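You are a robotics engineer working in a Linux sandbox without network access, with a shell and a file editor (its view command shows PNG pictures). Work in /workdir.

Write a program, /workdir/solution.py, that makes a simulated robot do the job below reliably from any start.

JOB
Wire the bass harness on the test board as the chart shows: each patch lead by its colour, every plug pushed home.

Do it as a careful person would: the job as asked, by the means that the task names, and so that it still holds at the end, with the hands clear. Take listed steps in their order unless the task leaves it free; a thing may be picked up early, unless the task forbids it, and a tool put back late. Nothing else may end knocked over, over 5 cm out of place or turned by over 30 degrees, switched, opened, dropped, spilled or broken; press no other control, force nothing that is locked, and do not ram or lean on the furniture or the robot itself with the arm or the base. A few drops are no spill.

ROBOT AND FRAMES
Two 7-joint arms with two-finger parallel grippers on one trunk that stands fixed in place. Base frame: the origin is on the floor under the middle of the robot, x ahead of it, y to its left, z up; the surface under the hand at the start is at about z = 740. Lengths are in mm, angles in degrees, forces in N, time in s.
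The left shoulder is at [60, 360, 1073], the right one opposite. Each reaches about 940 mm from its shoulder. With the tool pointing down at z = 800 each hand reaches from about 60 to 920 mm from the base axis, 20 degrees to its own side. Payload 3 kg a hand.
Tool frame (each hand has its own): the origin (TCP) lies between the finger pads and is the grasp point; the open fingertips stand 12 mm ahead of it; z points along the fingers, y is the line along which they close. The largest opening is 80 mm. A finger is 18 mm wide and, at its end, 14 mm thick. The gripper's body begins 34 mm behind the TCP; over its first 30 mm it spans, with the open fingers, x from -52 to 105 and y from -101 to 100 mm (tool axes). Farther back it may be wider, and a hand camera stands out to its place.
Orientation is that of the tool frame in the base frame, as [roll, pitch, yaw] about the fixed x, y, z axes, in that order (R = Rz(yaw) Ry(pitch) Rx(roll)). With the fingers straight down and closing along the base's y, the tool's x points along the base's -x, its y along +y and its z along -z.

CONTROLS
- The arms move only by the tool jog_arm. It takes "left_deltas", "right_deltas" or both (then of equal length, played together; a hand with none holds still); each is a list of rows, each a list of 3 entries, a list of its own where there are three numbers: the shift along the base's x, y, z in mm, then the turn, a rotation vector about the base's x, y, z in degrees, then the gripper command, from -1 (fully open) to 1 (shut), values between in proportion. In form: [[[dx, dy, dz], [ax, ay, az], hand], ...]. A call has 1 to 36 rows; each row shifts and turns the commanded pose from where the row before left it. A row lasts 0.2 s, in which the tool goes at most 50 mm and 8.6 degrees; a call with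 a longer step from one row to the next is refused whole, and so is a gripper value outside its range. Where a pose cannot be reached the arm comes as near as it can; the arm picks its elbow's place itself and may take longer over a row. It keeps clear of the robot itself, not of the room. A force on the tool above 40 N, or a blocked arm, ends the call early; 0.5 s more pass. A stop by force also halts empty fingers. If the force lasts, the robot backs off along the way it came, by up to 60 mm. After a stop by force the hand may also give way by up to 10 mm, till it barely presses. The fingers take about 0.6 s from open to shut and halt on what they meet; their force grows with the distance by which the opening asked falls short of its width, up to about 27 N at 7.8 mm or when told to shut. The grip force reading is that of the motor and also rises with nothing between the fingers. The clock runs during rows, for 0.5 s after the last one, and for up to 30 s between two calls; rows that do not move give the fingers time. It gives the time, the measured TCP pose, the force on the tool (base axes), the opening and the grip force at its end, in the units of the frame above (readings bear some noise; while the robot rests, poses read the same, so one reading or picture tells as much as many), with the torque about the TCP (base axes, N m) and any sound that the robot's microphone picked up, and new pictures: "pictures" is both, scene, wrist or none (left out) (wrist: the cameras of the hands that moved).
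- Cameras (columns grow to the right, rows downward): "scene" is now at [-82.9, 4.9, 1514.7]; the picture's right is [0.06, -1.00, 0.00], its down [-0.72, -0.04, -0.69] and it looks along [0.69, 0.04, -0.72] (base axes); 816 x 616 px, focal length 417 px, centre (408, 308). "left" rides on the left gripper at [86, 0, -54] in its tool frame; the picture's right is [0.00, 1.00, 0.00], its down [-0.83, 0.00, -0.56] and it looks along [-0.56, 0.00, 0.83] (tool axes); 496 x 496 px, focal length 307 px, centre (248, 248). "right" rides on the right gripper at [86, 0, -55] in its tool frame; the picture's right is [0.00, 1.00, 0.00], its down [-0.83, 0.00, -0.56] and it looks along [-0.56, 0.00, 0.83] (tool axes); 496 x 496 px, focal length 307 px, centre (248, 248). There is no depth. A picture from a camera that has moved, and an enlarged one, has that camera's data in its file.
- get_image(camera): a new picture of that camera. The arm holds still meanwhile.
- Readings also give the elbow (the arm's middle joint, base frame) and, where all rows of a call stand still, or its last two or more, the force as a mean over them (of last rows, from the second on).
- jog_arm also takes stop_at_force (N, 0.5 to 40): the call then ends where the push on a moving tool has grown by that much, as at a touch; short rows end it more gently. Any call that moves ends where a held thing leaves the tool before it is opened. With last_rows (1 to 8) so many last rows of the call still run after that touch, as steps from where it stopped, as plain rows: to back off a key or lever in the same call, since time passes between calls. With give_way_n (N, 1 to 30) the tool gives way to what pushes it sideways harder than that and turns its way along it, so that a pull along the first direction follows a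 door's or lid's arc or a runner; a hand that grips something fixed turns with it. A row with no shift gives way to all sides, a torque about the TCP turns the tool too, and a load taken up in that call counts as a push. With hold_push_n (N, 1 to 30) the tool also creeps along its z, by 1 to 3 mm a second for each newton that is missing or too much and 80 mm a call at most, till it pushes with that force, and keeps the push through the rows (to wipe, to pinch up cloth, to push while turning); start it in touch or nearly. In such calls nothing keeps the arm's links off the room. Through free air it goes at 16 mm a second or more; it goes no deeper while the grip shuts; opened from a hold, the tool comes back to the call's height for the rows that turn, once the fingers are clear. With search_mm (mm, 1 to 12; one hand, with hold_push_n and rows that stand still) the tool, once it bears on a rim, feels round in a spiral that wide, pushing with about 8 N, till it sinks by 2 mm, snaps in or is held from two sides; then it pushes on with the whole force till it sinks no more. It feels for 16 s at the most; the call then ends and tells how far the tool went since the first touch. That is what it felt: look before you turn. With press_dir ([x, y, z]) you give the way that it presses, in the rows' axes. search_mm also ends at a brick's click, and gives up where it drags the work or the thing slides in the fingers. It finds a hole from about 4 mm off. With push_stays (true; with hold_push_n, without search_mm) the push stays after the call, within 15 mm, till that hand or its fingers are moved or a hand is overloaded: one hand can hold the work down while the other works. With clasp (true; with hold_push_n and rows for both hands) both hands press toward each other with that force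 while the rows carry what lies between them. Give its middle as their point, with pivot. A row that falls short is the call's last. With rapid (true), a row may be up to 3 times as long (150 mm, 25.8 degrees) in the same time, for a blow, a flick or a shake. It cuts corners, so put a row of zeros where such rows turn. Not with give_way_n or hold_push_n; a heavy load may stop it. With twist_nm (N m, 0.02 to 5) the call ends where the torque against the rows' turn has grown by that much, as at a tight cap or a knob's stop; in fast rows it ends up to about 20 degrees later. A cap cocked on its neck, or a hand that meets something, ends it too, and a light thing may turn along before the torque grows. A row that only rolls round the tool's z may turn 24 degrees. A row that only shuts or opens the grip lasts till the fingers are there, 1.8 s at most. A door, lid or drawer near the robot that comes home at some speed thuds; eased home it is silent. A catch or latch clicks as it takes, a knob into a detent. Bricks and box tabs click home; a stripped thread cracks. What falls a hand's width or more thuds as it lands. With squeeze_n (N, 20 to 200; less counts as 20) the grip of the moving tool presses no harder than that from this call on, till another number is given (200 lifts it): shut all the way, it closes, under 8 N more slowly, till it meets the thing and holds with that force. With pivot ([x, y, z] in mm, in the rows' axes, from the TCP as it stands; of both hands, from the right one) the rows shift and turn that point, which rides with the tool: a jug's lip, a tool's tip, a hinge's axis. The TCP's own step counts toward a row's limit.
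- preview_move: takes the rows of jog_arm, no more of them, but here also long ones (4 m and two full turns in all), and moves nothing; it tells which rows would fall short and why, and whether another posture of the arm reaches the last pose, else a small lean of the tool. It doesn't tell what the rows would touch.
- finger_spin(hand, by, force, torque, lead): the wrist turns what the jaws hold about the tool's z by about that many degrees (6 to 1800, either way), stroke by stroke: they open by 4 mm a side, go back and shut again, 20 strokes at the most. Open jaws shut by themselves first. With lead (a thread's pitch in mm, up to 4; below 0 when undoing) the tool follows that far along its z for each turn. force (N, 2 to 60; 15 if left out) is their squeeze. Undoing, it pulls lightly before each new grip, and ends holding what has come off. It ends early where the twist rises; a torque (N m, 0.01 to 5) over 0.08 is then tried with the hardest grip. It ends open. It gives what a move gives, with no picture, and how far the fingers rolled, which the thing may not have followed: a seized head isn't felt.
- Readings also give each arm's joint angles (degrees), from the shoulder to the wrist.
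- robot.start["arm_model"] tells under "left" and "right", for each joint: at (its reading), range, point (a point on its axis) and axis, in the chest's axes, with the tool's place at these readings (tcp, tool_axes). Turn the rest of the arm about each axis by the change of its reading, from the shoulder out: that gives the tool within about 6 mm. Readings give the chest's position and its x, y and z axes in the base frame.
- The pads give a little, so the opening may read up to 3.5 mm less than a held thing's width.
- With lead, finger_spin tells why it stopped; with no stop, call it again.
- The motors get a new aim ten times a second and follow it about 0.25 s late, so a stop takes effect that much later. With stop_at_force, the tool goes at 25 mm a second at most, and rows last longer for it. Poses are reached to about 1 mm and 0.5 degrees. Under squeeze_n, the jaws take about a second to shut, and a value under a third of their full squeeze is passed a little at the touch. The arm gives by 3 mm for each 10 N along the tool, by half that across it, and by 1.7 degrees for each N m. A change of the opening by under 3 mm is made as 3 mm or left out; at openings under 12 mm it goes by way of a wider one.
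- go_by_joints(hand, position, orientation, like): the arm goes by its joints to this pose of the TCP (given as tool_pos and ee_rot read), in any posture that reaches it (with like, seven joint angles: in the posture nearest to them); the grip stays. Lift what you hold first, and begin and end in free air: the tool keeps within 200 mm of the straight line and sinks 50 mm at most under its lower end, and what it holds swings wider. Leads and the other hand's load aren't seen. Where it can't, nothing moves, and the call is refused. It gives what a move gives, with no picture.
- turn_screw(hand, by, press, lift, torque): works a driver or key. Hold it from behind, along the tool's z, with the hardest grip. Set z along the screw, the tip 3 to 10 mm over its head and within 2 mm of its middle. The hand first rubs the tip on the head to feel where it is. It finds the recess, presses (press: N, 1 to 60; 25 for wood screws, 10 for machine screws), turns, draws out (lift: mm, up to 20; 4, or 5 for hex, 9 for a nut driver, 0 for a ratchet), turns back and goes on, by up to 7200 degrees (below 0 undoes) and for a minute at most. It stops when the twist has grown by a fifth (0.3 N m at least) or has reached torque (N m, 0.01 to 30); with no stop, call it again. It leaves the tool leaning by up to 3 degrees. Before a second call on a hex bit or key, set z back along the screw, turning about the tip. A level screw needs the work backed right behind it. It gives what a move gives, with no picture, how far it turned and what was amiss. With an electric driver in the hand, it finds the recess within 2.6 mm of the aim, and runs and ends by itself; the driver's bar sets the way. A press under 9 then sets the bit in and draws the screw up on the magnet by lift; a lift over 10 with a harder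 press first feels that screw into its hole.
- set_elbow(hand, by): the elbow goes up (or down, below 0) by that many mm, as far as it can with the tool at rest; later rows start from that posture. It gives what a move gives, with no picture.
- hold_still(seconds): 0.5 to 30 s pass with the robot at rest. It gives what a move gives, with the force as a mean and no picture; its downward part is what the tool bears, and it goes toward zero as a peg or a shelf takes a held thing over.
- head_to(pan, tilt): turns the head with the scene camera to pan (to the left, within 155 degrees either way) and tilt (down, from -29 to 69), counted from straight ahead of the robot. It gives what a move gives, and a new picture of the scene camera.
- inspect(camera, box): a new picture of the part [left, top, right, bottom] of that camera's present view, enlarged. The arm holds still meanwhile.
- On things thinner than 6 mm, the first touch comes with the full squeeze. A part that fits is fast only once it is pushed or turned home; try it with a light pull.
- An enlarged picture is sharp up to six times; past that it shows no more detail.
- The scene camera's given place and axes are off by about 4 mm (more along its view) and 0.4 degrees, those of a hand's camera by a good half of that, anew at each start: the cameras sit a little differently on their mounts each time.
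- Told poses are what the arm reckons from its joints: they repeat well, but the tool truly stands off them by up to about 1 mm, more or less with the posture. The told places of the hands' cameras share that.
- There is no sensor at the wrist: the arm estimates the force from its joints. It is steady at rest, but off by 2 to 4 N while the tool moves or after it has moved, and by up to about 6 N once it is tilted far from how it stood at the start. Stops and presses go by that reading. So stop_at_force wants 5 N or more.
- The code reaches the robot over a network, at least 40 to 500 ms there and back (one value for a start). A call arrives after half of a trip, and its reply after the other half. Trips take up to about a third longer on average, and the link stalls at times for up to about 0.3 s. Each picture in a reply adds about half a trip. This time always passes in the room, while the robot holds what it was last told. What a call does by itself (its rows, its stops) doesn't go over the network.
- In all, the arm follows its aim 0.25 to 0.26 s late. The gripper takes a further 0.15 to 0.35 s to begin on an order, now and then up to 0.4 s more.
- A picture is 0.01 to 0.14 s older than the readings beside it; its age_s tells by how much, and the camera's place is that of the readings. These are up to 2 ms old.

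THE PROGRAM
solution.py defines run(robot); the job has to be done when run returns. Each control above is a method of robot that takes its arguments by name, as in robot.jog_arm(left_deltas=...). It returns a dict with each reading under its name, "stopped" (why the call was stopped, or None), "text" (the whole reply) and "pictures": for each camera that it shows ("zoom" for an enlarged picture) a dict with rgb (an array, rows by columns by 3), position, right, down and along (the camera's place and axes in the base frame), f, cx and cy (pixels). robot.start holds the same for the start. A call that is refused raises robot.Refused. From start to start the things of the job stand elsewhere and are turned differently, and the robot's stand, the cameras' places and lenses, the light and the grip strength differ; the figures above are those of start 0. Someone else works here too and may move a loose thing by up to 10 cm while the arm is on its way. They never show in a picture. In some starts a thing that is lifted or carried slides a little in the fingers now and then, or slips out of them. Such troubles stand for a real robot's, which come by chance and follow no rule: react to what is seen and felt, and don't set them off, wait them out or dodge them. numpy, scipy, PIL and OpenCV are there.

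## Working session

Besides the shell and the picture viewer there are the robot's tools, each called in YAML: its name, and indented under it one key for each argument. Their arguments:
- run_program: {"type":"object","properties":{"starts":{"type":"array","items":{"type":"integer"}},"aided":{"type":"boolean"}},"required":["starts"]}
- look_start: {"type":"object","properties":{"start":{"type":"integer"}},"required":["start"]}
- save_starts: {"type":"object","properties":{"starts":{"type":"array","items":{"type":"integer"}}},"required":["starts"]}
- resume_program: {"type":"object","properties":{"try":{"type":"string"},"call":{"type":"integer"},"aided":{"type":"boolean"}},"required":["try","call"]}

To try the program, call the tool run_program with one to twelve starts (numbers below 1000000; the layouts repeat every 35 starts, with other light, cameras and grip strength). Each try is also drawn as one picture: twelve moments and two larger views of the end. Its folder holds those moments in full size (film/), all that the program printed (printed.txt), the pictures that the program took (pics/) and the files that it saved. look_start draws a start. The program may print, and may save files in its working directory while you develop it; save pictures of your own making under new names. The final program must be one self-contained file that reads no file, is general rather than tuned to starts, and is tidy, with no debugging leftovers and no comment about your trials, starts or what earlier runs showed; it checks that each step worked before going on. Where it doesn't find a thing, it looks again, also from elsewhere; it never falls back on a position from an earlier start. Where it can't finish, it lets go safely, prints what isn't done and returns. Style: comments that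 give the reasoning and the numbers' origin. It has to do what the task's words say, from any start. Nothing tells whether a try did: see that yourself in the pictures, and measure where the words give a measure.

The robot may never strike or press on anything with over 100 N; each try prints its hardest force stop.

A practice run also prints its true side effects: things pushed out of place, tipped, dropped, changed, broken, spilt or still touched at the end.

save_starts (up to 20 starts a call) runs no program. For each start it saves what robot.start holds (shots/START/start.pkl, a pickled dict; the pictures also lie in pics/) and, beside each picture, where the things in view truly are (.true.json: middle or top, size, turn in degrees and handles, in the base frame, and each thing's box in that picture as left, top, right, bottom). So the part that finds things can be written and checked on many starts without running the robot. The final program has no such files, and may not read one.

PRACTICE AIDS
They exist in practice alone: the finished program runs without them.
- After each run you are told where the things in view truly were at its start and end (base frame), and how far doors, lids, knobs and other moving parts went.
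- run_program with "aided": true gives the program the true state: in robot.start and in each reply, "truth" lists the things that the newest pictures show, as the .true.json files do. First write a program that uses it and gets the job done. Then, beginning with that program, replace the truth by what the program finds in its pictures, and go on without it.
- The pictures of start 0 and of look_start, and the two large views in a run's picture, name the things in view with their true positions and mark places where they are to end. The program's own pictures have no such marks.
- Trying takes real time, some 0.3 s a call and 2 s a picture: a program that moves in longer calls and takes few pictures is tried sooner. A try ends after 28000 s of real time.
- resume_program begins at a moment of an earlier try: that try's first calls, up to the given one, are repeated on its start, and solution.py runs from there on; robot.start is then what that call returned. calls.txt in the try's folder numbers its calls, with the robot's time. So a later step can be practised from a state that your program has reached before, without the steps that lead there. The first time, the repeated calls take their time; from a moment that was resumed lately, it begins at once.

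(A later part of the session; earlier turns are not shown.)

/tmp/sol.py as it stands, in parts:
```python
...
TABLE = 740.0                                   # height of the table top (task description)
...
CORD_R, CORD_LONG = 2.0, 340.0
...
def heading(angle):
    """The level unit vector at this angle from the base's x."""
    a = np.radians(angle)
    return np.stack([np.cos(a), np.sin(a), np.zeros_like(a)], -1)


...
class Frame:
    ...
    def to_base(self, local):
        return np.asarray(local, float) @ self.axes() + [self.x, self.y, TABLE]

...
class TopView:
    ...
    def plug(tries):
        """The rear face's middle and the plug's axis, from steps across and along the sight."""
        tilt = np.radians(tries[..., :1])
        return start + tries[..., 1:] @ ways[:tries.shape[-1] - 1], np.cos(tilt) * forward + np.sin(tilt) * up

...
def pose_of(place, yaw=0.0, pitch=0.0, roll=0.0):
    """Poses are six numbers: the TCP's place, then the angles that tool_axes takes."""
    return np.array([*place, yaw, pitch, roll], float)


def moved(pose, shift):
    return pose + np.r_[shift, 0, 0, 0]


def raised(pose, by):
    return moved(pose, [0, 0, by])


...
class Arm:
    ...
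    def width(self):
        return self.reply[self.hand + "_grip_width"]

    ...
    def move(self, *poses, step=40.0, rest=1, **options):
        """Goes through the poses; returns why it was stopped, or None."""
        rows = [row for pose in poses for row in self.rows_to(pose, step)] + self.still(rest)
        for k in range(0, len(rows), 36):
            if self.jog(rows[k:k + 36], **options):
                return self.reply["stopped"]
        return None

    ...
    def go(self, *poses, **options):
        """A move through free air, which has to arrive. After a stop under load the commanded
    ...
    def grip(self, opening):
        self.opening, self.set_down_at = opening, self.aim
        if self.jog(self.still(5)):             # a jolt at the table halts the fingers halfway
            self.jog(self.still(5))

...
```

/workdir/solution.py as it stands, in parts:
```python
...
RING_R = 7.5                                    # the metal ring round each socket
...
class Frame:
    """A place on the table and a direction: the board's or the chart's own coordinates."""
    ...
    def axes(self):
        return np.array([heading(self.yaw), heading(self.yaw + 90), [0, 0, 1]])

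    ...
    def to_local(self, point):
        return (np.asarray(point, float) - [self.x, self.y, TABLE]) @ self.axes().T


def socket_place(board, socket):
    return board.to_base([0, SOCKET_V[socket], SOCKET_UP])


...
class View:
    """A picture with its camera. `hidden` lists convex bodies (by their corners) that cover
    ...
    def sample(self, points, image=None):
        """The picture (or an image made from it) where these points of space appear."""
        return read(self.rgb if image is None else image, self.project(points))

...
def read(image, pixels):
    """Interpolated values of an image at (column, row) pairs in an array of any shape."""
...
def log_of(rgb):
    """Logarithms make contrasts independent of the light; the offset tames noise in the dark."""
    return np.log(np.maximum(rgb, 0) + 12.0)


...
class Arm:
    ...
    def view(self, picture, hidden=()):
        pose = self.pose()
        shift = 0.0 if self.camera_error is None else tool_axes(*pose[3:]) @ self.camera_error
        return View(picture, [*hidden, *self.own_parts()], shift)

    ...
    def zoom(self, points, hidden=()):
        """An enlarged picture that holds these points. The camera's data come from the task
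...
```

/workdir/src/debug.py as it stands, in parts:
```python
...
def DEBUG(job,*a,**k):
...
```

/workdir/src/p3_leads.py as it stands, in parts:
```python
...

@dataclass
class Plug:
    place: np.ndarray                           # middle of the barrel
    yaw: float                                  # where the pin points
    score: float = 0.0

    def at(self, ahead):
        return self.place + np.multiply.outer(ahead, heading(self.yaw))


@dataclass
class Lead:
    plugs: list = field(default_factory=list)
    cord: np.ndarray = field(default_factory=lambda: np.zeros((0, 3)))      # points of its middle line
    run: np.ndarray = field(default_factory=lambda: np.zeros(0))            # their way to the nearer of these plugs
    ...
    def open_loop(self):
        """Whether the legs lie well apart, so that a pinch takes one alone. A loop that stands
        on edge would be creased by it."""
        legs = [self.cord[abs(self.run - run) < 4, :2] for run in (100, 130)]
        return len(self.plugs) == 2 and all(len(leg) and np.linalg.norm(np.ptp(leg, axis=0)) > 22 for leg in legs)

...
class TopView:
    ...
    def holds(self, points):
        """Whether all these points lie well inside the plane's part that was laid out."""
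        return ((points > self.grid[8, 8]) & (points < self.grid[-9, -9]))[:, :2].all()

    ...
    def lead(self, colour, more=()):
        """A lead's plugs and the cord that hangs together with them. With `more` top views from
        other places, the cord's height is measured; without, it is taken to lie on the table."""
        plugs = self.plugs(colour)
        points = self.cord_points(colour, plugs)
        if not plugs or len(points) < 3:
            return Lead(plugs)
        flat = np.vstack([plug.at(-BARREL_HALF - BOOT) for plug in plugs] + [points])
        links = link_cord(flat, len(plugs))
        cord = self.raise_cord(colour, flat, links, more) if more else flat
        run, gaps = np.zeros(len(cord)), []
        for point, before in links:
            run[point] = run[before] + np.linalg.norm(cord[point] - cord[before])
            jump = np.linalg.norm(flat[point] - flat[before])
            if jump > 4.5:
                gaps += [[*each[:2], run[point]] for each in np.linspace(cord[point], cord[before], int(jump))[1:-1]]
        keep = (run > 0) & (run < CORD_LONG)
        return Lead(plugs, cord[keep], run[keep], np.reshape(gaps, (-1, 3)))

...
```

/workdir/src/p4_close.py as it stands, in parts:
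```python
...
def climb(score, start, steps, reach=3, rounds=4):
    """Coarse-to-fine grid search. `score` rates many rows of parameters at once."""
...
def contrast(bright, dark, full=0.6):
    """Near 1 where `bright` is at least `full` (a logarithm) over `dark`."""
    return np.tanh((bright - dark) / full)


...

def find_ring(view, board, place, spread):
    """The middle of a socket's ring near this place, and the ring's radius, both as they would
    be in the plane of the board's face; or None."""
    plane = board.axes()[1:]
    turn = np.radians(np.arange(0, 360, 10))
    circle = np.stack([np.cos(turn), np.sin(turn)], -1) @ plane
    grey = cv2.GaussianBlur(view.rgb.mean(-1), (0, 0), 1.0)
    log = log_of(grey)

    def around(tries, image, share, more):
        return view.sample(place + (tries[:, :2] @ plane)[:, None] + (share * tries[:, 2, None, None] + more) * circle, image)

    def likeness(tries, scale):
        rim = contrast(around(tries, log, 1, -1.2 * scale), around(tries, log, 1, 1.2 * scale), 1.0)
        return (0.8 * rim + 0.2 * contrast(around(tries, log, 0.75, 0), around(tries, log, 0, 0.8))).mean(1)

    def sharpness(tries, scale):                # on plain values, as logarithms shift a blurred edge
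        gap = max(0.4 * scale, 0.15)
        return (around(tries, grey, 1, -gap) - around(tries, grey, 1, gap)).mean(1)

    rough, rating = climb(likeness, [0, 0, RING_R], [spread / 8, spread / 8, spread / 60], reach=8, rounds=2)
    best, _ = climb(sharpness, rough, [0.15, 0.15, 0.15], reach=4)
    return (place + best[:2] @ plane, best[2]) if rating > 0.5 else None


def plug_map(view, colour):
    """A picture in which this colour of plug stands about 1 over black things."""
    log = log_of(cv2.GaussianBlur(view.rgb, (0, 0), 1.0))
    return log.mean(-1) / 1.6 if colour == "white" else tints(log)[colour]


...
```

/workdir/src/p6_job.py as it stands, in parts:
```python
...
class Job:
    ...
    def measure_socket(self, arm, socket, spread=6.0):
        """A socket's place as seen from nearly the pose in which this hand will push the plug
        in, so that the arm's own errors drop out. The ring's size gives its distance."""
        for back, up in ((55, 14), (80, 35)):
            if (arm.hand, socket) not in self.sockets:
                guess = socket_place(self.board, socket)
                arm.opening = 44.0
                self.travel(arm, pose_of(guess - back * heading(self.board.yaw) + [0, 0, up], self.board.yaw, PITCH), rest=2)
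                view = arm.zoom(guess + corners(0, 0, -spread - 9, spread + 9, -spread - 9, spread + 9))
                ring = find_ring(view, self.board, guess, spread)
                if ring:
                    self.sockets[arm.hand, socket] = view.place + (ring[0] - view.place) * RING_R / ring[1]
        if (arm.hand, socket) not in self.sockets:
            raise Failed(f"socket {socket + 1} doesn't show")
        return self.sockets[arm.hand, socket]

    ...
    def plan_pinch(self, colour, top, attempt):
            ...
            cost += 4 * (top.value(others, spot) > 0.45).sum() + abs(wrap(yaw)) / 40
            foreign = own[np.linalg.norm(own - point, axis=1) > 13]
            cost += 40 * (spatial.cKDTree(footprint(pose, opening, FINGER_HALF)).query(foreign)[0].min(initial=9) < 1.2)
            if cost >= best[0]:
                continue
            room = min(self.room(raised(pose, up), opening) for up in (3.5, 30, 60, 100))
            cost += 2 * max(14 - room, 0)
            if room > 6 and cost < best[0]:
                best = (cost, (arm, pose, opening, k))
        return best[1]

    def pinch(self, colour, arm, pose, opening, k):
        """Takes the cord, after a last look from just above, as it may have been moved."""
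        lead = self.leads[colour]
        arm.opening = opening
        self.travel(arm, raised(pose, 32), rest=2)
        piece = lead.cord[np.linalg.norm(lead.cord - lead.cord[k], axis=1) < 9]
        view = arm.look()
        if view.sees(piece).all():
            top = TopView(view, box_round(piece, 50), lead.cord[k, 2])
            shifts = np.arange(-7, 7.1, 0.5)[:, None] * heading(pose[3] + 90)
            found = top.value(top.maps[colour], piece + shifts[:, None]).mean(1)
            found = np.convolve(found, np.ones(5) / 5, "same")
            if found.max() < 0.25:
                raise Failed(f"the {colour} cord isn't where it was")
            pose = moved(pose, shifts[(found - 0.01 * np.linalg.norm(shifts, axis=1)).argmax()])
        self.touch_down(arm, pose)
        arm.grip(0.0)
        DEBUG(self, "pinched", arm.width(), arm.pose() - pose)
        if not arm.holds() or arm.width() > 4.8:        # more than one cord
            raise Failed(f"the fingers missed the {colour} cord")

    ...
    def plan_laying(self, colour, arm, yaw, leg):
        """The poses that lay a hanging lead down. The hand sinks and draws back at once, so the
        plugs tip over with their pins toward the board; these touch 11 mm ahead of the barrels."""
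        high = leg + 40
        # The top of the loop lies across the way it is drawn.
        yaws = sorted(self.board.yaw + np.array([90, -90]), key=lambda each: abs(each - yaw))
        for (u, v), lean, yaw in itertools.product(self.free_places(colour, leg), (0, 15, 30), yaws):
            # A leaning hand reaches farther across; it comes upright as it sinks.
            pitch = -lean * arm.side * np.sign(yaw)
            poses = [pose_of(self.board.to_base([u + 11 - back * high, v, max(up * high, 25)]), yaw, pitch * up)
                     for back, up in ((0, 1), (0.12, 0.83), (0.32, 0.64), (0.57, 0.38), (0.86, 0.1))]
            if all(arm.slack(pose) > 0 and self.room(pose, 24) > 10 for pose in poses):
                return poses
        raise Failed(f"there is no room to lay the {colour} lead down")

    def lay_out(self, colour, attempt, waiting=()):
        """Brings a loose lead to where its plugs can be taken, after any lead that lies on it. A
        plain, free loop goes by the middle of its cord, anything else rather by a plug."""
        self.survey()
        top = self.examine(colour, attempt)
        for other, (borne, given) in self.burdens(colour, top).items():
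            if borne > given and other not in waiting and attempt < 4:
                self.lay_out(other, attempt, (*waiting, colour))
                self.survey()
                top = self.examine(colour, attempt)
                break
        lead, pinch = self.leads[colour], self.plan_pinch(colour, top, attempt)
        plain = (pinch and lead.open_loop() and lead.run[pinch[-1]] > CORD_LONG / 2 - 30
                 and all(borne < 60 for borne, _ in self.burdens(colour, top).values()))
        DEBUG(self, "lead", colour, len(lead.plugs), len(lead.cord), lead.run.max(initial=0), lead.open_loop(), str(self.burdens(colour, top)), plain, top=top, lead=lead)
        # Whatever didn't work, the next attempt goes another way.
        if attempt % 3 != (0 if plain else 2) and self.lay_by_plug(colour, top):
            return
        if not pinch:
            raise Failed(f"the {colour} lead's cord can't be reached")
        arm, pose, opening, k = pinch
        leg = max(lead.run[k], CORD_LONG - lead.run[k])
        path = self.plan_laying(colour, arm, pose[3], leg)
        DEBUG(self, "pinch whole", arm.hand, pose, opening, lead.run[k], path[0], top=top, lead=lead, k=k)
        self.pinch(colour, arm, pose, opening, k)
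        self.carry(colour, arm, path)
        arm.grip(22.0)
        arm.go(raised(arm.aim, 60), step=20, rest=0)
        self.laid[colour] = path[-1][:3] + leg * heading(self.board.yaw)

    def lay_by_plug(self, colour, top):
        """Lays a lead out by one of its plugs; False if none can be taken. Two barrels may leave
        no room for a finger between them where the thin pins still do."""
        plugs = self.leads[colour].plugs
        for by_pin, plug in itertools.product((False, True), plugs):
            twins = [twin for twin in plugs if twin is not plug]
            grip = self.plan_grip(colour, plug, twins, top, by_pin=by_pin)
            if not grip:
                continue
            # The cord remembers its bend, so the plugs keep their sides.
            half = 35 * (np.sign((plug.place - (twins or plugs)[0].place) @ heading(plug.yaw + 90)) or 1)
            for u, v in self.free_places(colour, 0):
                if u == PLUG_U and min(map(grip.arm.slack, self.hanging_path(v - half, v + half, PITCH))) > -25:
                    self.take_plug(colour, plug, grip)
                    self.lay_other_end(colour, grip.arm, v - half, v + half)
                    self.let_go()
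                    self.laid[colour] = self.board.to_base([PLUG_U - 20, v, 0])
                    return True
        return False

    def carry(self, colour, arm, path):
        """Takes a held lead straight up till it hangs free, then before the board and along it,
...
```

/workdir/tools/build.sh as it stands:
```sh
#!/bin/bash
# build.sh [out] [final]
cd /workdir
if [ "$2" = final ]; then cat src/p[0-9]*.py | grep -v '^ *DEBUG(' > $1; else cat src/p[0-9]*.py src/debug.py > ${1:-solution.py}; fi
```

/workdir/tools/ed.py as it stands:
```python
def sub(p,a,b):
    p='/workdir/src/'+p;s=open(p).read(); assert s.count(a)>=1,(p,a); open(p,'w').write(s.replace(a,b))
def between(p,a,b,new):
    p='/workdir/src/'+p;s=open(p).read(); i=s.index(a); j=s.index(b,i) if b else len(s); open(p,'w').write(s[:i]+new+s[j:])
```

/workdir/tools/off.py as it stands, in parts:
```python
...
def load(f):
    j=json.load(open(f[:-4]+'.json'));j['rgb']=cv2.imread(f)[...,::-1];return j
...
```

```bash
cd /workdir; cat tools/ed.py; python3 - <<'E'
import sys; sys.path.insert(0,'tools')
from ed import sub
# 1. weak pinch
sub('p6_job.py',"""        if not arm.holds() or arm.width() > 4.8:        # more than one cord
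""","""        # Leaning fingers may catch it by a mere corner, which reads thin; two cords read wide.
        if not arm.holds() or arm.width() > 4.8 or (pose[4] != 0 and arm.width() < 1.2):
""")
sub('p6_job.py',"""        plain = (pinch and lead.open_loop() and lead.run[pinch[-1]] > CORD_LONG / 2 - 30
                 and all""","""        plain = (pinch and pinch.pose[4] == 0 and lead.open_loop() and lead.run[pinch.k] > CORD_LONG / 2 - 30
                 and all""")
sub('p6_job.py',"""        arm, pose, opening, k = pinch
        leg = max(lead.run[k], CORD_LONG - lead.run[k])
        path = self.plan_laying(colour, arm, pose[3], leg)
        DEBUG(self, "pinch whole", arm.hand, pose, opening, lead.run[k], path[0], top=top, lead=lead, k=k)
        self.pinch(colour, arm, pose, opening, k)
        self.carry(colour, arm, path)
        arm.grip(22.0)
        arm.go(raised(arm.aim, 60), step=20, rest=0)
        self.laid[colour] = path[-1][:3] + leg * heading(self.board.yaw)
""","""        leg = max(lead.run[pinch.k], CORD_LONG - lead.run[pinch.k])
        path, middle = self.plan_laying(colour, pinch.arm, pinch.pose[3], leg)
        DEBUG(self, "pinch whole", pinch.arm.hand, pinch.pose, pinch.opening, lead.run[pinch.k], path[0], top=top, lead=lead, k=pinch.k)
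        self.take_cord(colour, pinch)
        self.carry(colour, pinch.arm, path)
        pinch.arm.grip(22.0)
        pinch.arm.move(raised(pinch.arm.aim, 60), step=20, rest=0)
        self.laid[colour] = middle
""")
sub('p6_job.py',"""    def pinch(self, colour, arm, pose, opening, k):
        \"\"\"Takes the cord, after a last look from just above, as it may have been moved.\"\"\"
        lead = self.leads[colour]
        arm.opening = opening
""","""    def take_cord(self, colour, pinch):
        \"\"\"Pinches the cord, after a last look from just above, as it may have been moved.\"\"\"
        lead, arm, pose, k = self.leads[colour], pinch.arm, pinch.pose, pinch.k
        arm.opening = pinch.opening
""")
sub('p6_job.py',"best = (cost, (arm, pose, opening, k))","best = (cost, Pinch(arm, pose, opening, k))")
sub('p6_job.py',"""@dataclass
class Grip:
    arm: Arm
""","""@dataclass
class Pinch:
    \"\"\"A way to take a cord.\"\"\"
    arm: Arm
    pose: np.ndarray
    opening: float                              # on the way down
    k: int                                      # which of the cord's points


@dataclass
class Grip:
    \"\"\"A way to take a plug.\"\"\"
    arm: Arm
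""")
# 2. edge clamp
sub('p6_job.py',"""        \"\"\"The poses that lay a hanging lead down. The hand sinks and draws back at once, so the
        plugs tip over with their pins toward the board; these touch 11 mm ahead of the barrels.\"\"\"
        high = leg + 40
""","""        \"\"\"The poses that lay a hanging lead down, and where its plugs will be. The hand sinks and
        draws back at once, so the plugs tip over with their pins toward the board; these touch
        11 mm ahead of the barrels. The nearer a plug is to the fingers, the farther they have to
        stay from the table's edge, or it would drop over and drag the lead along.\"\"\"
        high, least_u = leg + 40, -150 - 0.75 * (CORD_LONG - leg)
""")
sub('p6_job.py',"""            poses = [pose_of(self.board.to_base([u + 11 - back * high, v, max(up * high, 25)]), yaw, pitch * up)
                     for""","""            poses = [pose_of(self.board.to_base([max(u + 11 - back * high, least_u), v, max(up * high, 25)]), yaw, pitch * up)
                     for""")
sub('p6_job.py',"""                return poses
        raise""","""                return poses, self.board.to_base([u - 20, v, 0])
        raise""")
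# plugs that are propped up
sub('p3_leads.py',"""    score: float = 0.0

    def at""","""    score: float = 0.0
    aloft: bool = False                         # it is propped up, so `place` is only where it appears

    def at""")
sub('p3_leads.py',"""        run, gaps = np.zeros(len(cord)), []
""","""        for plug, boot in zip(plugs, cord):
            plug.aloft = boot[2] > TABLE + 20
        run, gaps = np.zeros(len(cord)), []
""")
sub('p6_job.py',"""        for by_pin, plug in itertools.product((False, True), plugs):
""","""        for by_pin, plug in itertools.product((False, True), [plug for plug in plugs if not plug.aloft]):
""")
E
grep -n "self.laid\[colour\] = " src/p6_job.py
```

```text
def sub(p,a,b):
    p='/workdir/src/'+p;s=open(p).read(); assert s.count(a)>=1,(p,a); open(p,'w').write(s.replace(a,b))
def between(p,a,b,new):
    p='/workdir/src/'+p;s=open(p).read(); i=s.index(a); j=s.index(b,i) if b else len(s); open(p,'w').write(s[:i]+new+s[j:])
386:        self.laid[colour] = middle
404:                    self.laid[colour] = self.board.to_base([PLUG_U - 20, v, 0])
445:        self.laid[colour] = self.board.to_base([PLUG_U - 20, far, 0])
533:            self.laid[colour] = max(plugs, key=lambda each: each is not plug).place
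```

```bash
cd /workdir; python3 - <<'E'
import sys; sys.path.insert(0,'tools')
from ed import sub
sub('p6_job.py',"return poses, self.board.to_base([u - 20, v, 0])","return poses, self.board.to_base([u, v, 0])")
E
tools/build.sh; python3 -c "
import ast,sys
src=open('solution.py').read();t=ast.parse(src)
import builtins
defs={n.id for n in ast.walk(t) if isinstance(n,ast.Name) and isinstance(n.ctx,ast.Store)}|{n.name for n in ast.walk(t) if isinstance(n,(ast.FunctionDef,ast.ClassDef))}|{a.arg for n in ast.walk(t) if isinstance(n,ast.arguments) for a in n.args+n.kwonlyargs+[x for x in (n.vararg,n.kwarg) if x]}|{(a.asname or a.name) for n in ast.walk(t) if isinstance(n,(ast.Import,ast.ImportFrom)) for a in n.names}|{n.name for n in ast.walk(t) if isinstance(n,ast.ExceptHandler)}
print({n.id for n in ast.walk(t) if isinstance(n,ast.Name)}-defs-set(dir(builtins)))
import symtable
def walk(s,g):
    for x in s.get_symbols():
        if x.is_global() and x.is_referenced() and x.get_name() not in g and not hasattr(builtins,x.get_name()): print('undefined',x.get_name(),s.get_name())
    for c in s.get_children(): walk(c,g)
st=symtable.symtable(src,'s','exec');g={x.get_name() for x in st.get_symbols() if x.is_assigned() or x.is_imported()}
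walk(st,g)
"; grep -n "self.pinch\|pinch\[" solution.py
```

```text
set()
```

run_program:
  starts: [134,131,117,124,139,108,114,125,105,123,132,136]

```text
start 134: the program ran to its end; ended at 938 s after 423 calls; force stops 1, the hardest at 40 N; side effects: none; picture: runs/024_start134/film.png
truly, at the start (base frame, mm): red patch lead middle [699.0, 395.0, 747.0]; red plug middle [783.0, 454.0, 746.0], turned -65.0 degrees; red plug middle [799.0, 420.0, 746.0], turned -65.0 degrees; white patch lead middle [809.0, -195.0, 745.0]; white plug middle [886.0, -144.0, 746.0], turned -111.0 degrees; white plug middle [872.0, -180.0, 746.0], turned -111.0 degrees; blue patch lead middle [622.0, 386.0, 743.0]; blue plug middle [727.0, 371.0, 746.0], turned -109.0 degrees; blue plug middle [715.0, 335.0, 746.0], turned -109.0 degrees; green patch lead middle [737.0, -266.0, 743.0]; green plug middle [845.0, -273.0, 746.0], turned -109.0 degrees; green plug middle [832.0, -309.0, 746.0], turned -109.0 degrees; wiring chart middle [900.0, 143.0, 873.0], turned -91.0 degrees
truly, at the end (base frame, mm): red patch lead middle [587.0, 171.0, 764.0]; red plug middle [679.0, 89.0, 780.0], turned 90.0 degrees; red plug middle [679.0, 253.0, 780.0], turned 90.0 degrees; white patch lead middle [654.0, 70.0, 778.0]; white plug middle [681.0, 53.0, 780.0], turned -90.0 degrees; white plug middle [681.0, 165.0, 780.0], turned -90.0 degrees; blue patch lead middle [582.0, -40.0, 762.0]; blue plug middle [682.0, -95.0, 780.0], turned 90.0 degrees; blue plug middle [681.0, 17.0, 780.0], turned 91.0 degrees; green patch lead middle [587.0, -103.0, 766.0]; green plug middle [681.0, -19.0, 780.0], turned -90.0 degrees; green plug middle [682.0, -183.0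, 780.0], turned -90.0 degrees
Trying again: the white plug sits badly in the fingers.
All eight plugs are home.

start 131: the program ran to its end; ended at 37 s after 25 calls; force stops 0; side effects: none; picture: runs/024_start131/film.png
truly, at the start (base frame, mm): red patch lead middle [789.0, 432.0, 744.0]; red plug middle [893.0, 423.0, 746.0], turned -110.0 degrees; red plug middle [880.0, 387.0, 746.0], turned -109.0 degrees; white patch lead middle [788.0, -310.0, 743.0]; white plug middle [873.0, -247.0, 746.0], turned -65.0 degrees; blue patch lead middle [691.0, 408.0, 743.0]; blue plug middle [796.0, 418.0, 746.0], turned -95.0 degrees; blue plug middle [793.0, 380.0, 746.0], turned -95.0 degrees; green patch lead middle [774.0, -301.0, 745.0]
truly, at the end (base frame, mm): red patch lead middle [789.0, 432.0, 744.0]; red plug middle [893.0, 423.0, 746.0], turned -110.0 degrees; red plug middle [880.0, 387.0, 746.0], turned -109.0 degrees; white patch lead middle [788.0, -310.0, 743.0]; white plug middle [873.0, -247.0, 746.0], turned -65.0 degrees; blue patch lead middle [691.0, 408.0, 743.0]; blue plug middle [796.0, 418.0, 746.0], turned -95.0 degrees; blue plug middle [793.0, 380.0, 746.0], turned -95.0 degrees; green patch lead middle [774.0, -301.0, 745.0]
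Stopped: the chart can't be made out.
Not done, these leads aren't home: red, white, blue, green.

start 117: the program ran to its end; ended at 707 s after 320 calls; force stops 1, the hardest at 40 N; side effects: none; picture: runs/024_start117/film.png
truly, at the start (base frame, mm): red patch lead middle [639.0, 285.0, 743.0]; red plug middle [729.0, 336.0, 746.0], turned -71.0 degrees; red plug middle [742.0, 300.0, 746.0], turned -71.0 degrees; white patch lead middle [564.0, -427.0, 743.0]; white plug middle [669.0, -411.0, 746.0], turned -91.0 degrees; white plug middle [668.0, -449.0, 746.0], turned -91.0 degrees; blue patch lead middle [751.0, 76.0, 797.0]; blue plug middle [829.0, 102.0, 746.0], turned -88.0 degrees; blue plug middle [830.0, 64.0, 746.0], turned -88.0 degrees; green patch lead middle [729.0, -494.0, 743.0]; green plug middle [832.0, -527.0, 746.0], turned -126.0 degrees; green plug middle [810.0, -558.0, 746.0], turned -126.0 degrees
truly, at the end (base frame, mm): red patch lead middle [587.0, 21.0, 765.0]; red plug middle [679.0, 103.0, 780.0], turned -90.0 degrees; red plug middle [679.0, -61.0, 780.0], turned -90.0 degrees; white patch lead middle [581.0, -41.0, 768.0]; white plug middle [682.0, -97.0, 780.0], turned 90.0 degrees; white plug middle [681.0, 15.0, 780.0], turned 90.0 degrees; blue patch lead middle [586.0, -205.0, 768.0]; blue plug middle [682.0, -133.0, 780.0], turned -89.0 degrees; blue plug middle [682.0, -245.0, 780.0], turned -90.0 degrees; green patch lead middle [588.0, -254.0, 761.0]; green plug middle [682.0, -169.0, 780.0], turned -90.0 degrees; green plug middle [682.0, -333.0, 780.0], turned -90.0 degrees
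All eight plugs are home.

start 124: the program ran to its end; ended at 780 s after 326 calls; force stops 0; side effects: none; picture: runs/024_start124/film.png
truly, at the start (base frame, mm): red patch lead middle [681.0, 298.0, 743.0]; red plug middle [772.0, 347.0, 746.0], turned -72.0 degrees; red plug middle [783.0, 311.0, 746.0], turned -72.0 degrees; white patch lead middle [577.0, -265.0, 743.0]; white plug middle [681.0, -243.0, 746.0], turned -89.0 degrees; white plug middle [682.0, -281.0, 746.0], turned -89.0 degrees; blue patch lead middle [825.0, 166.0, 770.0]; blue plug middle [915.0, 168.0, 746.0], turned -94.0 degrees; blue plug middle [913.0, 131.0, 746.0], turned -94.0 degrees; green patch lead middle [825.0, -479.0, 743.0]; green plug middle [915.0, -424.0, 746.0], turned -69.0 degrees; green plug middle [929.0, -459.0, 746.0], turned -69.0 degrees
truly, at the end (base frame, mm): red patch lead middle [637.0, 71.0, 767.0]; white patch lead middle [631.0, 9.0, 770.0]; blue patch lead middle [636.0, -150.0, 761.0]; blue plug middle [731.0, -195.0, 780.0], turned 90.0 degrees; blue plug middle [731.0, -83.0, 780.0], turned 90.0 degrees; green patch lead middle [637.0, -200.0, 763.0]; green plug middle [731.0, -119.0, 780.0], turned -90.0 degrees; green plug middle [731.0, -283.0, 780.0], turned -90.0 degrees
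Trying again: the blue cord isn't where it was.
All eight plugs are home.

start 139: the program ran to its end; ended at 636 s after 291 calls; force stops 1, the hardest at 40 N; side effects: none; picture: runs/024_start139/film.png
truly, at the start (base frame, mm): red patch lead middle [791.0, 262.0, 743.0]; red plug middle [862.0, 268.0, 746.0], turned -55.0 degrees; red plug middle [884.0, 237.0, 746.0], turned -55.0 degrees; white patch lead middle [532.0, -382.0, 743.0]; white plug middle [615.0, -317.0, 746.0], turned -62.0 degrees; white plug middle [633.0, -350.0, 746.0], turned -62.0 degrees; blue patch lead middle [625.0, 252.0, 743.0]; blue plug middle [703.0, 325.0, 746.0], turned -58.0 degrees; blue plug middle [723.0, 293.0, 746.0], turned -58.0 degrees; green patch lead middle [769.0, -327.0, 743.0]; green plug middle [874.0, -343.0, 746.0], turned -109.0 degrees; green plug middle [862.0, -379.0, 746.0], turned -109.0 degrees
truly, at the end (base frame, mm): red patch lead middle [593.0, 135.0, 761.0]; red plug middle [679.0, 203.0, 780.0], turned -90.0 degrees; red plug middle [679.0, 39.0, 780.0], turned -90.0 degrees; white patch lead middle [583.0, 61.0, 762.0]; white plug middle [681.0, 3.0, 780.0], turned 89.0 degrees; white plug middle [681.0, 115.0, 780.0], turned 90.0 degrees; blue patch lead middle [582.0, -89.0, 762.0]; blue plug middle [681.0, -33.0, 780.0], turned -90.0 degrees; blue plug middle [681.0, -145.0, 780.0], turned -90.0 degrees; green patch lead middle [588.0, -147.0, 762.0]; green plug middle [681.0, -69.0, 780.0], turned -90.0 degrees; green plug middle [681.0, -233.0, 780.0], turned -91.0 degrees
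All eight plugs are home.

start 108: the program ran to its end; ended at 627 s after 283 calls; force stops 3, the hardest at 40 N; side effects: none; picture: runs/024_start108/film.png
truly, at the start (base frame, mm): red patch lead middle [455.0, 344.0, 743.0]; red plug middle [558.0, 344.0, 746.0], turned -100.0 degrees; red plug middle [551.0, 307.0, 746.0], turned -100.0 degrees; white patch lead middle [692.0, -331.0, 744.0]; white plug middle [755.0, -243.0, 746.0], turned -64.0 degrees; white plug middle [771.0, -277.0, 746.0], turned -64.0 degrees; blue patch lead middle [408.0, 212.0, 743.0]; blue plug middle [513.0, 226.0, 746.0], turned -93.0 degrees; blue plug middle [512.0, 188.0, 746.0], turned -93.0 degrees; green patch lead middle [667.0, -402.0, 743.0]; green plug middle [762.0, -449.0, 746.0], turned -127.0 degrees; green plug middle [739.0, -479.0, 746.0], turned -127.0 degrees; wiring chart middle [785.0, 58.0, 873.0], turned -91.0 degrees
truly, at the end (base frame, mm): red patch lead middle [488.0, 71.0, 761.0]; red plug middle [579.0, -11.0, 780.0], turned 90.0 degrees; red plug middle [579.0, 153.0, 780.0], turned 90.0 degrees; white patch lead middle [486.0, -6.0, 761.0]; white plug middle [581.0, 65.0, 780.0], turned -90.0 degrees; white plug middle [581.0, -47.0, 780.0], turned -90.0 degrees; blue patch lead middle [485.0, -145.0, 756.0]; blue plug middle [582.0, -83.0, 780.0], turned -90.0 degrees; blue plug middle [581.0, -195.0, 780.0], turned -90.0 degrees; green patch lead middle [488.0, -201.0, 761.0]; green plug middle [582.0, -119.0, 780.0], turned -90.0 degrees; green plug middle [582.0, -283.0, 780.0], turned -90.0 degrees
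All eight plugs are home.

start 114: the program ran to its end; ended at 44 s after 25 calls; force stops 0; side effects: none; picture: runs/024_start114/film.png
truly, at the start (base frame, mm): red patch lead middle [560.0, 365.0, 744.0]; red plug middle [647.0, 421.0, 746.0], turned -69.0 degrees; red plug middle [661.0, 385.0, 746.0], turned -67.0 degrees; white patch lead middle [772.0, -350.0, 743.0]; white plug middle [843.0, -271.0, 746.0], turned -53.0 degrees; white plug middle [867.0, -301.0, 746.0], turned -52.0 degrees; blue patch lead middle [520.0, 361.0, 744.0]; blue plug middle [621.0, 327.0, 746.0], turned -119.0 degrees; blue plug middle [600.0, 294.0, 746.0], turned -119.0 degrees; green patch lead middle [619.0, -486.0, 743.0]; green plug middle [714.0, -439.0, 746.0], turned -74.0 degrees; green plug middle [725.0, -476.0, 746.0], turned -74.0 degrees
truly, at the end (base frame, mm): red patch lead middle [560.0, 365.0, 744.0]; red plug middle [647.0, 421.0, 746.0], turned -69.0 degrees; red plug middle [661.0, 385.0, 746.0], turned -67.0 degrees; white patch lead middle [772.0, -350.0, 743.0]; white plug middle [843.0, -271.0, 746.0], turned -53.0 degrees; white plug middle [867.0, -301.0, 746.0], turned -52.0 degrees; blue patch lead middle [520.0, 361.0, 744.0]; blue plug middle [621.0, 327.0, 746.0], turned -119.0 degrees; blue plug middle [600.0, 294.0, 746.0], turned -119.0 degrees; green patch lead middle [619.0, -486.0, 743.0]; green plug middle [714.0, -439.0, 746.0], turned -74.0 degrees; green plug middle [725.0, -476.0, 746.0], turned -74.0 degrees
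Stopped: the chart can't be made out.
Not done, these leads aren't home: red, white, blue, green.

start 125: the program ran to its end; ended at 649 s after 301 calls; force stops 0; side effects: none; picture: runs/024_start125/film.png
truly, at the start (base frame, mm): red patch lead middle [463.0, 419.0, 743.0]; red plug middle [571.0, 431.0, 746.0], turned -90.0 degrees; red plug middle [557.0, 399.0, 746.0], turned -86.0 degrees; white patch lead middle [632.0, -364.0, 743.0]; white plug middle [718.0, -303.0, 746.0], turned -65.0 degrees; white plug middle [734.0, -337.0, 746.0], turned -65.0 degrees; blue patch lead middle [424.0, 376.0, 744.0]; blue plug middle [521.0, 350.0, 746.0], turned -119.0 degrees; blue plug middle [514.0, 311.0, 746.0], turned -118.0 degrees; green patch lead middle [550.0, -357.0, 744.0]; green plug middle [656.0, -358.0, 746.0], turned -102.0 degrees; green plug middle [648.0, -396.0, 746.0], turned -101.0 degrees; wiring chart middle [830.0, -23.0, 873.0], turned -92.0 degrees
truly, at the end (base frame, mm): red patch lead middle [487.0, 171.0, 764.0]; red plug middle [579.0, 89.0, 780.0], turned 90.0 degrees; red plug middle [579.0, 253.0, 780.0], turned 90.0 degrees; white patch lead middle [480.0, 109.0, 770.0]; white plug middle [581.0, 53.0, 780.0], turned 90.0 degrees; white plug middle [581.0, 165.0, 780.0], turned 90.0 degrees; blue patch lead middle [483.0, -39.0, 759.0]; blue plug middle [581.0, 17.0, 780.0], turned -90.0 degrees; blue plug middle [581.0, -95.0, 780.0], turned -90.0 degrees; green patch lead middle [487.0, -100.0, 763.0]; green plug middle [582.0, -19.0, 780.0], turned -90.0 degrees; green plug middle [582.0, -183.0, 780.0], turned -90.0 degrees
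All eight plugs are home.

start 105: the program ran to its end; ended at 637 s after 287 calls; force stops 1, the hardest at 40 N; side effects: none; picture: runs/024_start105/film.png
truly, at the start (base frame, mm): red patch lead middle [743.0, 343.0, 743.0]; red plug middle [844.0, 365.0, 746.0], turned -88.0 degrees; red plug middle [845.0, 327.0, 746.0], turned -88.0 degrees; white patch lead middle [571.0, -263.0, 743.0]; white plug middle [677.0, -262.0, 746.0], turned -100.0 degrees; white plug middle [670.0, -299.0, 746.0], turned -100.0 degrees; blue patch lead middle [652.0, 321.0, 744.0]; blue plug middle [742.0, 379.0, 746.0], turned -68.0 degrees; blue plug middle [756.0, 344.0, 746.0], turned -66.0 degrees; green patch lead middle [563.0, -330.0, 743.0]; green plug middle [668.0, -338.0, 746.0], turned -105.0 degrees; green plug middle [659.0, -375.0, 746.0], turned -105.0 degrees
truly, at the end (base frame, mm): red patch lead middle [588.0, 170.0, 761.0]; red plug middle [679.0, 253.0, 780.0], turned -90.0 degrees; red plug middle [679.0, 89.0, 780.0], turned -90.0 degrees; white patch lead middle [583.0, 112.0, 760.0]; white plug middle [681.0, 165.0, 780.0], turned -90.0 degrees; white plug middle [681.0, 53.0, 780.0], turned -90.0 degrees; blue patch lead middle [583.0, -39.0, 759.0]; blue plug middle [681.0, 17.0, 780.0], turned -90.0 degrees; blue plug middle [681.0, -95.0, 780.0], turned -90.0 degrees; green patch lead middle [588.0, -101.0, 762.0]; green plug middle [681.0, -19.0, 780.0], turned -90.0 degrees; green plug middle [681.0, -183.0, 780.0], turned -90.0 degrees
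All eight plugs are home.

start 123: the program ran to its end; ended at 625 s after 276 calls; force stops 1, the hardest at 40 N; side effects: none; picture: runs/024_start123/film.png
truly, at the start (base frame, mm): red patch lead middle [814.0, 234.0, 743.0]; red plug middle [896.0, 298.0, 746.0], turned -66.0 degrees; red plug middle [913.0, 264.0, 746.0], turned -62.0 degrees; white patch lead middle [584.0, -435.0, 743.0]; white plug middle [685.0, -403.0, 746.0], turned -83.0 degrees; white plug middle [690.0, -440.0, 746.0], turned -83.0 degrees; blue patch lead middle [787.0, 209.0, 746.0]; blue plug middle [890.0, 185.0, 746.0], turned -112.0 degrees; blue plug middle [875.0, 150.0, 746.0], turned -114.0 degrees; green patch lead middle [815.0, -529.0, 743.0]; green plug middle [903.0, -471.0, 746.0], turned -67.0 degrees; green plug middle [918.0, -506.0, 746.0], turned -67.0 degrees
truly, at the end (base frame, mm): red patch lead middle [638.0, 21.0, 761.0]; red plug middle [729.0, 103.0, 780.0], turned -90.0 degrees; white patch lead middle [632.0, -41.0, 764.0]; blue patch lead middle [632.0, -192.0, 764.0]; blue plug middle [731.0, -245.0, 780.0], turned 90.0 degrees; blue plug middle [731.0, -133.0, 780.0], turned 90.0 degrees; green patch lead middle [638.0, -247.0, 764.0]; green plug middle [731.0, -169.0, 780.0], turned -90.0 degrees; green plug middle [731.0, -333.0, 780.0], turned -90.0 degrees
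All eight plugs are home.

start 132: the program ran to its end; ended at 576 s after 269 calls; force stops 1, the hardest at 40 N; side effects: none; picture: runs/024_start132/film.png
truly, at the start (base frame, mm): red patch lead middle [731.0, 258.0, 743.0]; red plug middle [833.0, 245.0, 746.0], turned -108.0 degrees; red plug middle [821.0, 208.0, 746.0], turned -108.0 degrees; white patch lead middle [602.0, -391.0, 743.0]; white plug middle [705.0, -415.0, 746.0], turned -114.0 degrees; white plug middle [690.0, -450.0, 746.0], turned -114.0 degrees; blue patch lead middle [615.0, 273.0, 743.0]; blue plug middle [721.0, 262.0, 746.0], turned -106.0 degrees; blue plug middle [710.0, 225.0, 746.0], turned -106.0 degrees; green patch lead middle [521.0, -510.0, 743.0]; green plug middle [625.0, -489.0, 746.0], turned -89.0 degrees; green plug middle [625.0, -527.0, 746.0], turned -89.0 degrees
truly, at the end (base frame, mm): red patch lead middle [539.0, 21.0, 759.0]; red plug middle [629.0, 103.0, 780.0], turned -90.0 degrees; red plug middle [629.0, -61.0, 780.0], turned -90.0 degrees; white patch lead middle [532.0, -41.0, 761.0]; white plug middle [631.0, 15.0, 780.0], turned -90.0 degrees; white plug middle [632.0, -97.0, 780.0], turned -90.0 degrees; blue patch lead middle [532.0, -189.0, 763.0]; blue plug middle [632.0, -245.0, 780.0], turned 90.0 degrees; blue plug middle [632.0, -133.0, 780.0], turned 90.0 degrees; green patch lead middle [537.0, -250.0, 765.0]; green plug middle [631.0, -169.0, 780.0], turned -90.0 degrees; green plug middle [632.0, -333.0, 780.0], turned -90.0 degrees
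All eight plugs are home.

start 136: the program ran to its end; ended at 566 s after 277 calls; force stops 2, the hardest at 40 N; side effects: none; picture: runs/024_start136/film.png
truly, at the start (base frame, mm): red patch lead middle [776.0, 356.0, 743.0]; red plug middle [879.0, 353.0, 746.0], turned -102.0 degrees; red plug middle [871.0, 316.0, 746.0], turned -102.0 degrees; white patch lead middle [765.0, -290.0, 743.0]; white plug middle [860.0, -244.0, 746.0], turned -75.0 degrees; white plug middle [871.0, -281.0, 746.0], turned -75.0 degrees; blue patch lead middle [678.0, 430.0, 743.0]; blue plug middle [779.0, 399.0, 746.0], turned -117.0 degrees; blue plug middle [762.0, 365.0, 746.0], turned -117.0 degrees; green patch lead middle [781.0, -385.0, 743.0]; green plug middle [869.0, -326.0, 746.0], turned -67.0 degrees; green plug middle [884.0, -360.0, 746.0], turned -66.0 degrees
truly, at the end (base frame, mm): red patch lead middle [588.0, 171.0, 761.0]; white patch lead middle [582.0, 110.0, 764.0]; white plug middle [681.0, 53.0, 780.0], turned 90.0 degrees; blue patch lead middle [581.0, -39.0, 766.0]; blue plug middle [681.0, -95.0, 780.0], turned 90.0 degrees; blue plug middle [681.0, 17.0, 780.0], turned 90.0 degrees; green patch lead middle [586.0, -100.0, 770.0]; green plug middle [682.0, -183.0, 780.0], turned 90.0 degrees; green plug middle [681.0, -19.0, 780.0], turned 89.0 degrees
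All eight plugs are home.
```

```bash
cd /workdir; for s in 131 114; do cat runs/024_start$s/log.txt; ls runs/024_start$s/pics/*.png | xargs -n1 basename | tr '\n' ' '; echo; done; grep -h prepared runs/024_*/log.txt; cat tools/mont.py
```

```text
1 t25 prepared 765.9 53.2 -17.2 [78.9, 12.2, 0.0] [8.4, -2.3, -7.7]
000_left.png 000_right.png 000_scene.png 003_scene.png 004_zoom.png 007_zoom.png 009_zoom.png 013_zoom.png 016_zoom.png 018_scene.png 019_zoom.png 020_scene.png 021_scene.png 022_zoom.png 023_scene.png 024_scene.png 025_zoom.png 026_scene.png 027_scene.png 028_zoom.png 
1 t28 prepared 784.6 -33.0 -24.8 [98.6, -22.0, 0.0] [11.1, -3.6, -12.5]
000_left.png 000_right.png 000_scene.png 004_scene.png 005_zoom.png 008_zoom.png 010_zoom.png 014_zoom.png 017_zoom.png 019_scene.png 020_zoom.png 021_scene.png 022_scene.png 023_zoom.png 024_scene.png 025_scene.png 026_zoom.png 027_scene.png 028_scene.png 029_zoom.png 
1 t31 prepared 692.7 34.2 0.1 [-26.3, -4.8, 0.0] [-0.0, 1.0, -0.3]
1 t26 prepared 591.6 -64.8 -0.1 [1.6, 0.2, 0.0] [0.0, -0.1, -0.0]
1 t28 prepared 784.6 -33.0 -24.8 [98.6, -22.0, 0.0] [11.1, -3.6, -12.5]
1 t26 prepared 693.1 -115.0 -0.1 [9.1, -1.0, 0.0] [0.0, -0.3, -0.1]
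1 t28 prepared 742.7 -114.4 -0.1 [8.7, -4.4, 0.0] [-0.1, -0.3, -0.2]
1 t29 prepared 743.0 -65.1 -0.0 [13.0, 1.9, 0.0] [0.3, -0.5, -0.1]
1 t26 prepared 593.1 34.6 0.1 [0.1, 5.6, 0.0] [0.2, -0.0, 0.3]
1 t25 prepared 765.9 53.2 -17.2 [78.9, 12.2, 0.0] [8.4, -2.3, -7.7]
1 t27 prepared 643.4 -114.2 -0.0 [-1.6, -2.2, 0.0] [-0.1, 0.1, -0.1]
1 t26 prepared 692.1 35.0 0.3 [0.1, 0.0, 0.0] [-0.1, -0.0, 0.1]
1 t26 prepared 692.9 36.0 -0.0 [-9.1, -3.0, 0.0] [-0.1, 0.3, -0.1]
1 t29 prepared 692.6 -14.5 -0.0 [7.6, -10.5, 0.0] [-0.4, -0.3, -0.4]
import sys,cv2,numpy as np
def mont(ims,cols,out,labels=None):
    h=max(i.shape[0] for i in ims);w=max(i.shape[1] for i in ims)
    rows=(len(ims)+cols-1)//cols
    M=np.zeros((rows*h,cols*w,3),np.uint8)
    for k,i in enumerate(ims):
        i=i.copy()
        if labels: cv2.putText(i,str(labels[k]),(4,16),0,0.55,(0,255,255),2)
        M[k//cols*h:k//cols*h+i.shape[0],k%cols*w:k%cols*w+i.shape[1]]=i
    cv2.imwrite(out,M)
if __name__=='__main__':
    out=sys.argv[1];cols=int(sys.argv[2]);fs=sys.argv[3:]
    mont([cv2.imread(f) for f in fs],cols,out,[f.split('/')[-1][:-4] for f in fs])
```

```bash
cd /workdir; python3 tools/mont.py v/a.png 4 runs/024_start131/pics/{009,016}_zoom.png runs/024_start114/pics/{010,017}_zoom.png; cat runs/024_start131/pics/009_zoom.json
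```

```text
{"position": [537.0, 258.7, 824.6], "right": [0.0087, 1.0, -0.0042], "down": [0.65, -0.0024, 0.76], "along": [0.7599, -0.0094, -0.65], "f": 855.0, "cx": 242.4, "cy": -181.1, "age_s": 0.043}
```

View /workdir/v/a.png

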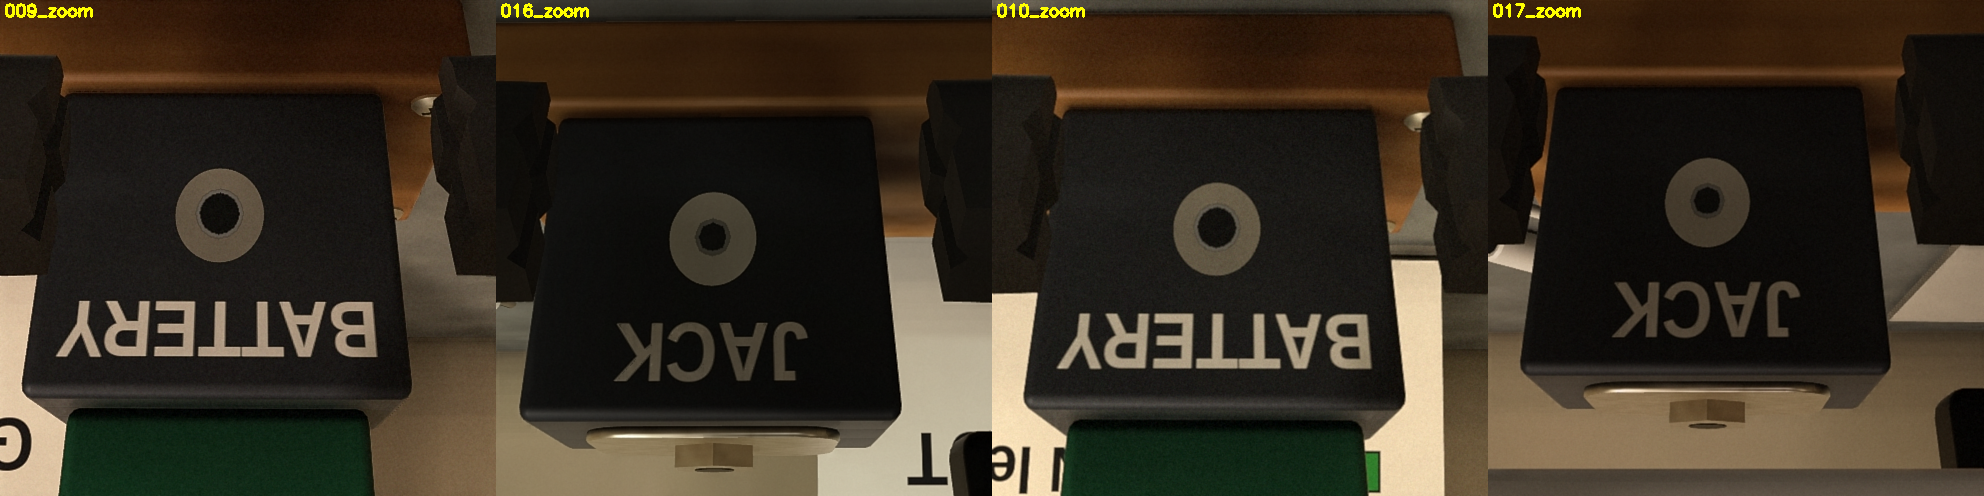

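```bash
cd /workdir; cp src/p4_close.py /tmp/p4_before.py; python3 - <<'E'
import sys; sys.path.insert(0,'tools')
from ed import sub,between
between('p4_close.py','def find_ring','def plug_map','''def find_ring(view, board, place, spread):
    """The middle of a socket's ring, sought within `spread` of this place, or None. It is found
    where it would be in the plane of the board's face; its size there then gives its distance."""
    plane = board.axes()[1:]
    turn = np.radians(np.arange(0, 360, 10))
    circle = np.stack([np.cos(turn), np.sin(turn)], -1) @ plane
    grey = cv2.GaussianBlur(view.rgb.mean(-1), (0, 0), 1.0)

    def around(tries, share, more):
        radius = share * tries[:, 2, None, None] + more
        return view.sample(place + (tries[:, :2] @ plane)[:, None] + radius * circle, grey)

    def sharpness(tries, scale):                # on plain values, as logarithms shift a blurred edge
        gap = max(0.5 * scale, 0.15)
        return (around(tries, 1, -gap) - around(tries, 1, gap)).mean(1)

    # The camera is about 140 mm away, so a ring that is `spread` nearer looks this much larger.
    shifts, radii = np.arange(-spread, spread + 0.1, 0.8), RING_R * (1 + np.linspace(-1, 1, 9) * spread / 110)
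    tries = np.array(list(itertools.product(shifts, shifts, radii)))
    rim, outside, metal, hole = (log_of(around(tries, *at)) for at in ((1, -0.8), (1, 0.8), (0.65, 0), (0, 0.8)))
    likeness = (0.8 * contrast(np.minimum(rim, metal), outside, 1.0) + 0.2 * contrast(metal, hole)).mean(1)
    best, _ = climb(sharpness, tries[likeness.argmax()], [0.2, 0.2, 0.2], reach=4)
    middle = view.place + (place + best[:2] @ plane - view.place) * RING_R / best[2]
    DEBUG(None, "ring", middle - place, likeness.max())
    return middle if likeness.max() > 0.5 and np.linalg.norm(middle - place) < 2 * spread else None


''')
sub('p6_job.py',"""                if ring:
                    self.sockets[arm.hand, socket] = view.place + (ring[0] - view.place) * RING_R / ring[1]
""","""                if ring is not None:
                    self.sockets[arm.hand, socket] = ring
""")
E
cat > tools/t_ring.py <<'E'
exec(open('/workdir/tools/off.py').read())
import pickle,time
from multiprocessing import Pool
import importlib.util
old=open('runs/023_start99/solution.py').read()
sp=importlib.util.spec_from_loader('o',None);O=importlib.util.module_from_spec(sp);sys.modules['o']=O;exec(old,O.__dict__);O.DEBUG=lambda *a,**k:None
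def cases(run):
    h=sorted(glob.glob(run+'/h*pkl'))
    if not h:
        s=int(run.split('start')[1]);h=[f for r in glob.glob('runs/02*_start*') if int(r.split('start')[1])%35==s%35 for f in glob.glob(r+'/h*pkl')]
    board=pickle.load(open(h[0],'rb'))['board'];B=S.Frame(*board)
    for f in sorted(glob.glob(run+'/pics/*zoom.json')):
        j=json.load(open(f));p=B.to_local(j['position'])
        if abs(j['along'][0]-.76)<.02 and 70<p[2]<100 and -190<p[0]<-120 and j['f']<1900 and j['cy']<0:
            k=int(np.argmin(abs(np.array(S.SOCKET_V)-p[1])))
            yield f[:-5]+'.png',board,k,j['f']
def one(a):
    f,board,k,ff=a;B=S.Frame(*board);v=S.View(load(f));true=S.socket_place(B,k)
    o=O.find_ring(v,B,true,6.)
    if o is None: return f,None
    ref=v.place+(o[0]-v.place)*7.5/o[1];out=[]
    rs=np.random.RandomState(1)
    for spread,e in ([(6.,[3,3,2])]+([(24.,[27,12,0])]*3 if ff<1100 else [])):
        g=ref+rs.uniform(-1,1,3)*e;t=time.time()
        r=S.find_ring(v,B,g,spread)
        out.append((spread,None if r is None else r-ref,time.time()-t))
    return f,out
if __name__=='__main__':
    cs=[c for r in sorted(glob.glob('runs/02[34]_*')) for c in cases(r)]
    with Pool(2) as p: R=p.map(one,cs)
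    for sp in(6,24):
        E=[(f,o) for f,out in R if out for o in out if o[0]==sp]
        bad=[(f,o[1]) for f,o in E if o[1] is None or abs(o[1]).max()>.8];d=np.array([o[1] for f,o in E if o[1] is not None])
        print(sp,len(E),'bad',bad[:10],'rms',np.sqrt((d**2).mean(0)).round(2),'max',abs(d).max(0).round(2),'t',np.mean([o[2] for f,o in E]))
    print([f for f,o in R if o is None])
E
python3 tools/t_ring.py
```

```text
Traceback (most recent call last):
  File "/workdir/tools/t_ring.py", line 29, in <module>
    cs=[c for r in sorted(glob.glob('runs/02[34]_*')) for c in cases(r)]
                                                               ~~~~~^^^
  File "/workdir/tools/t_ring.py", line 11, in cases
    board=pickle.load(open(h[0],'rb'))['board'];B=S.Frame(*board)
                           ~^^^
IndexError: list index out of range
```

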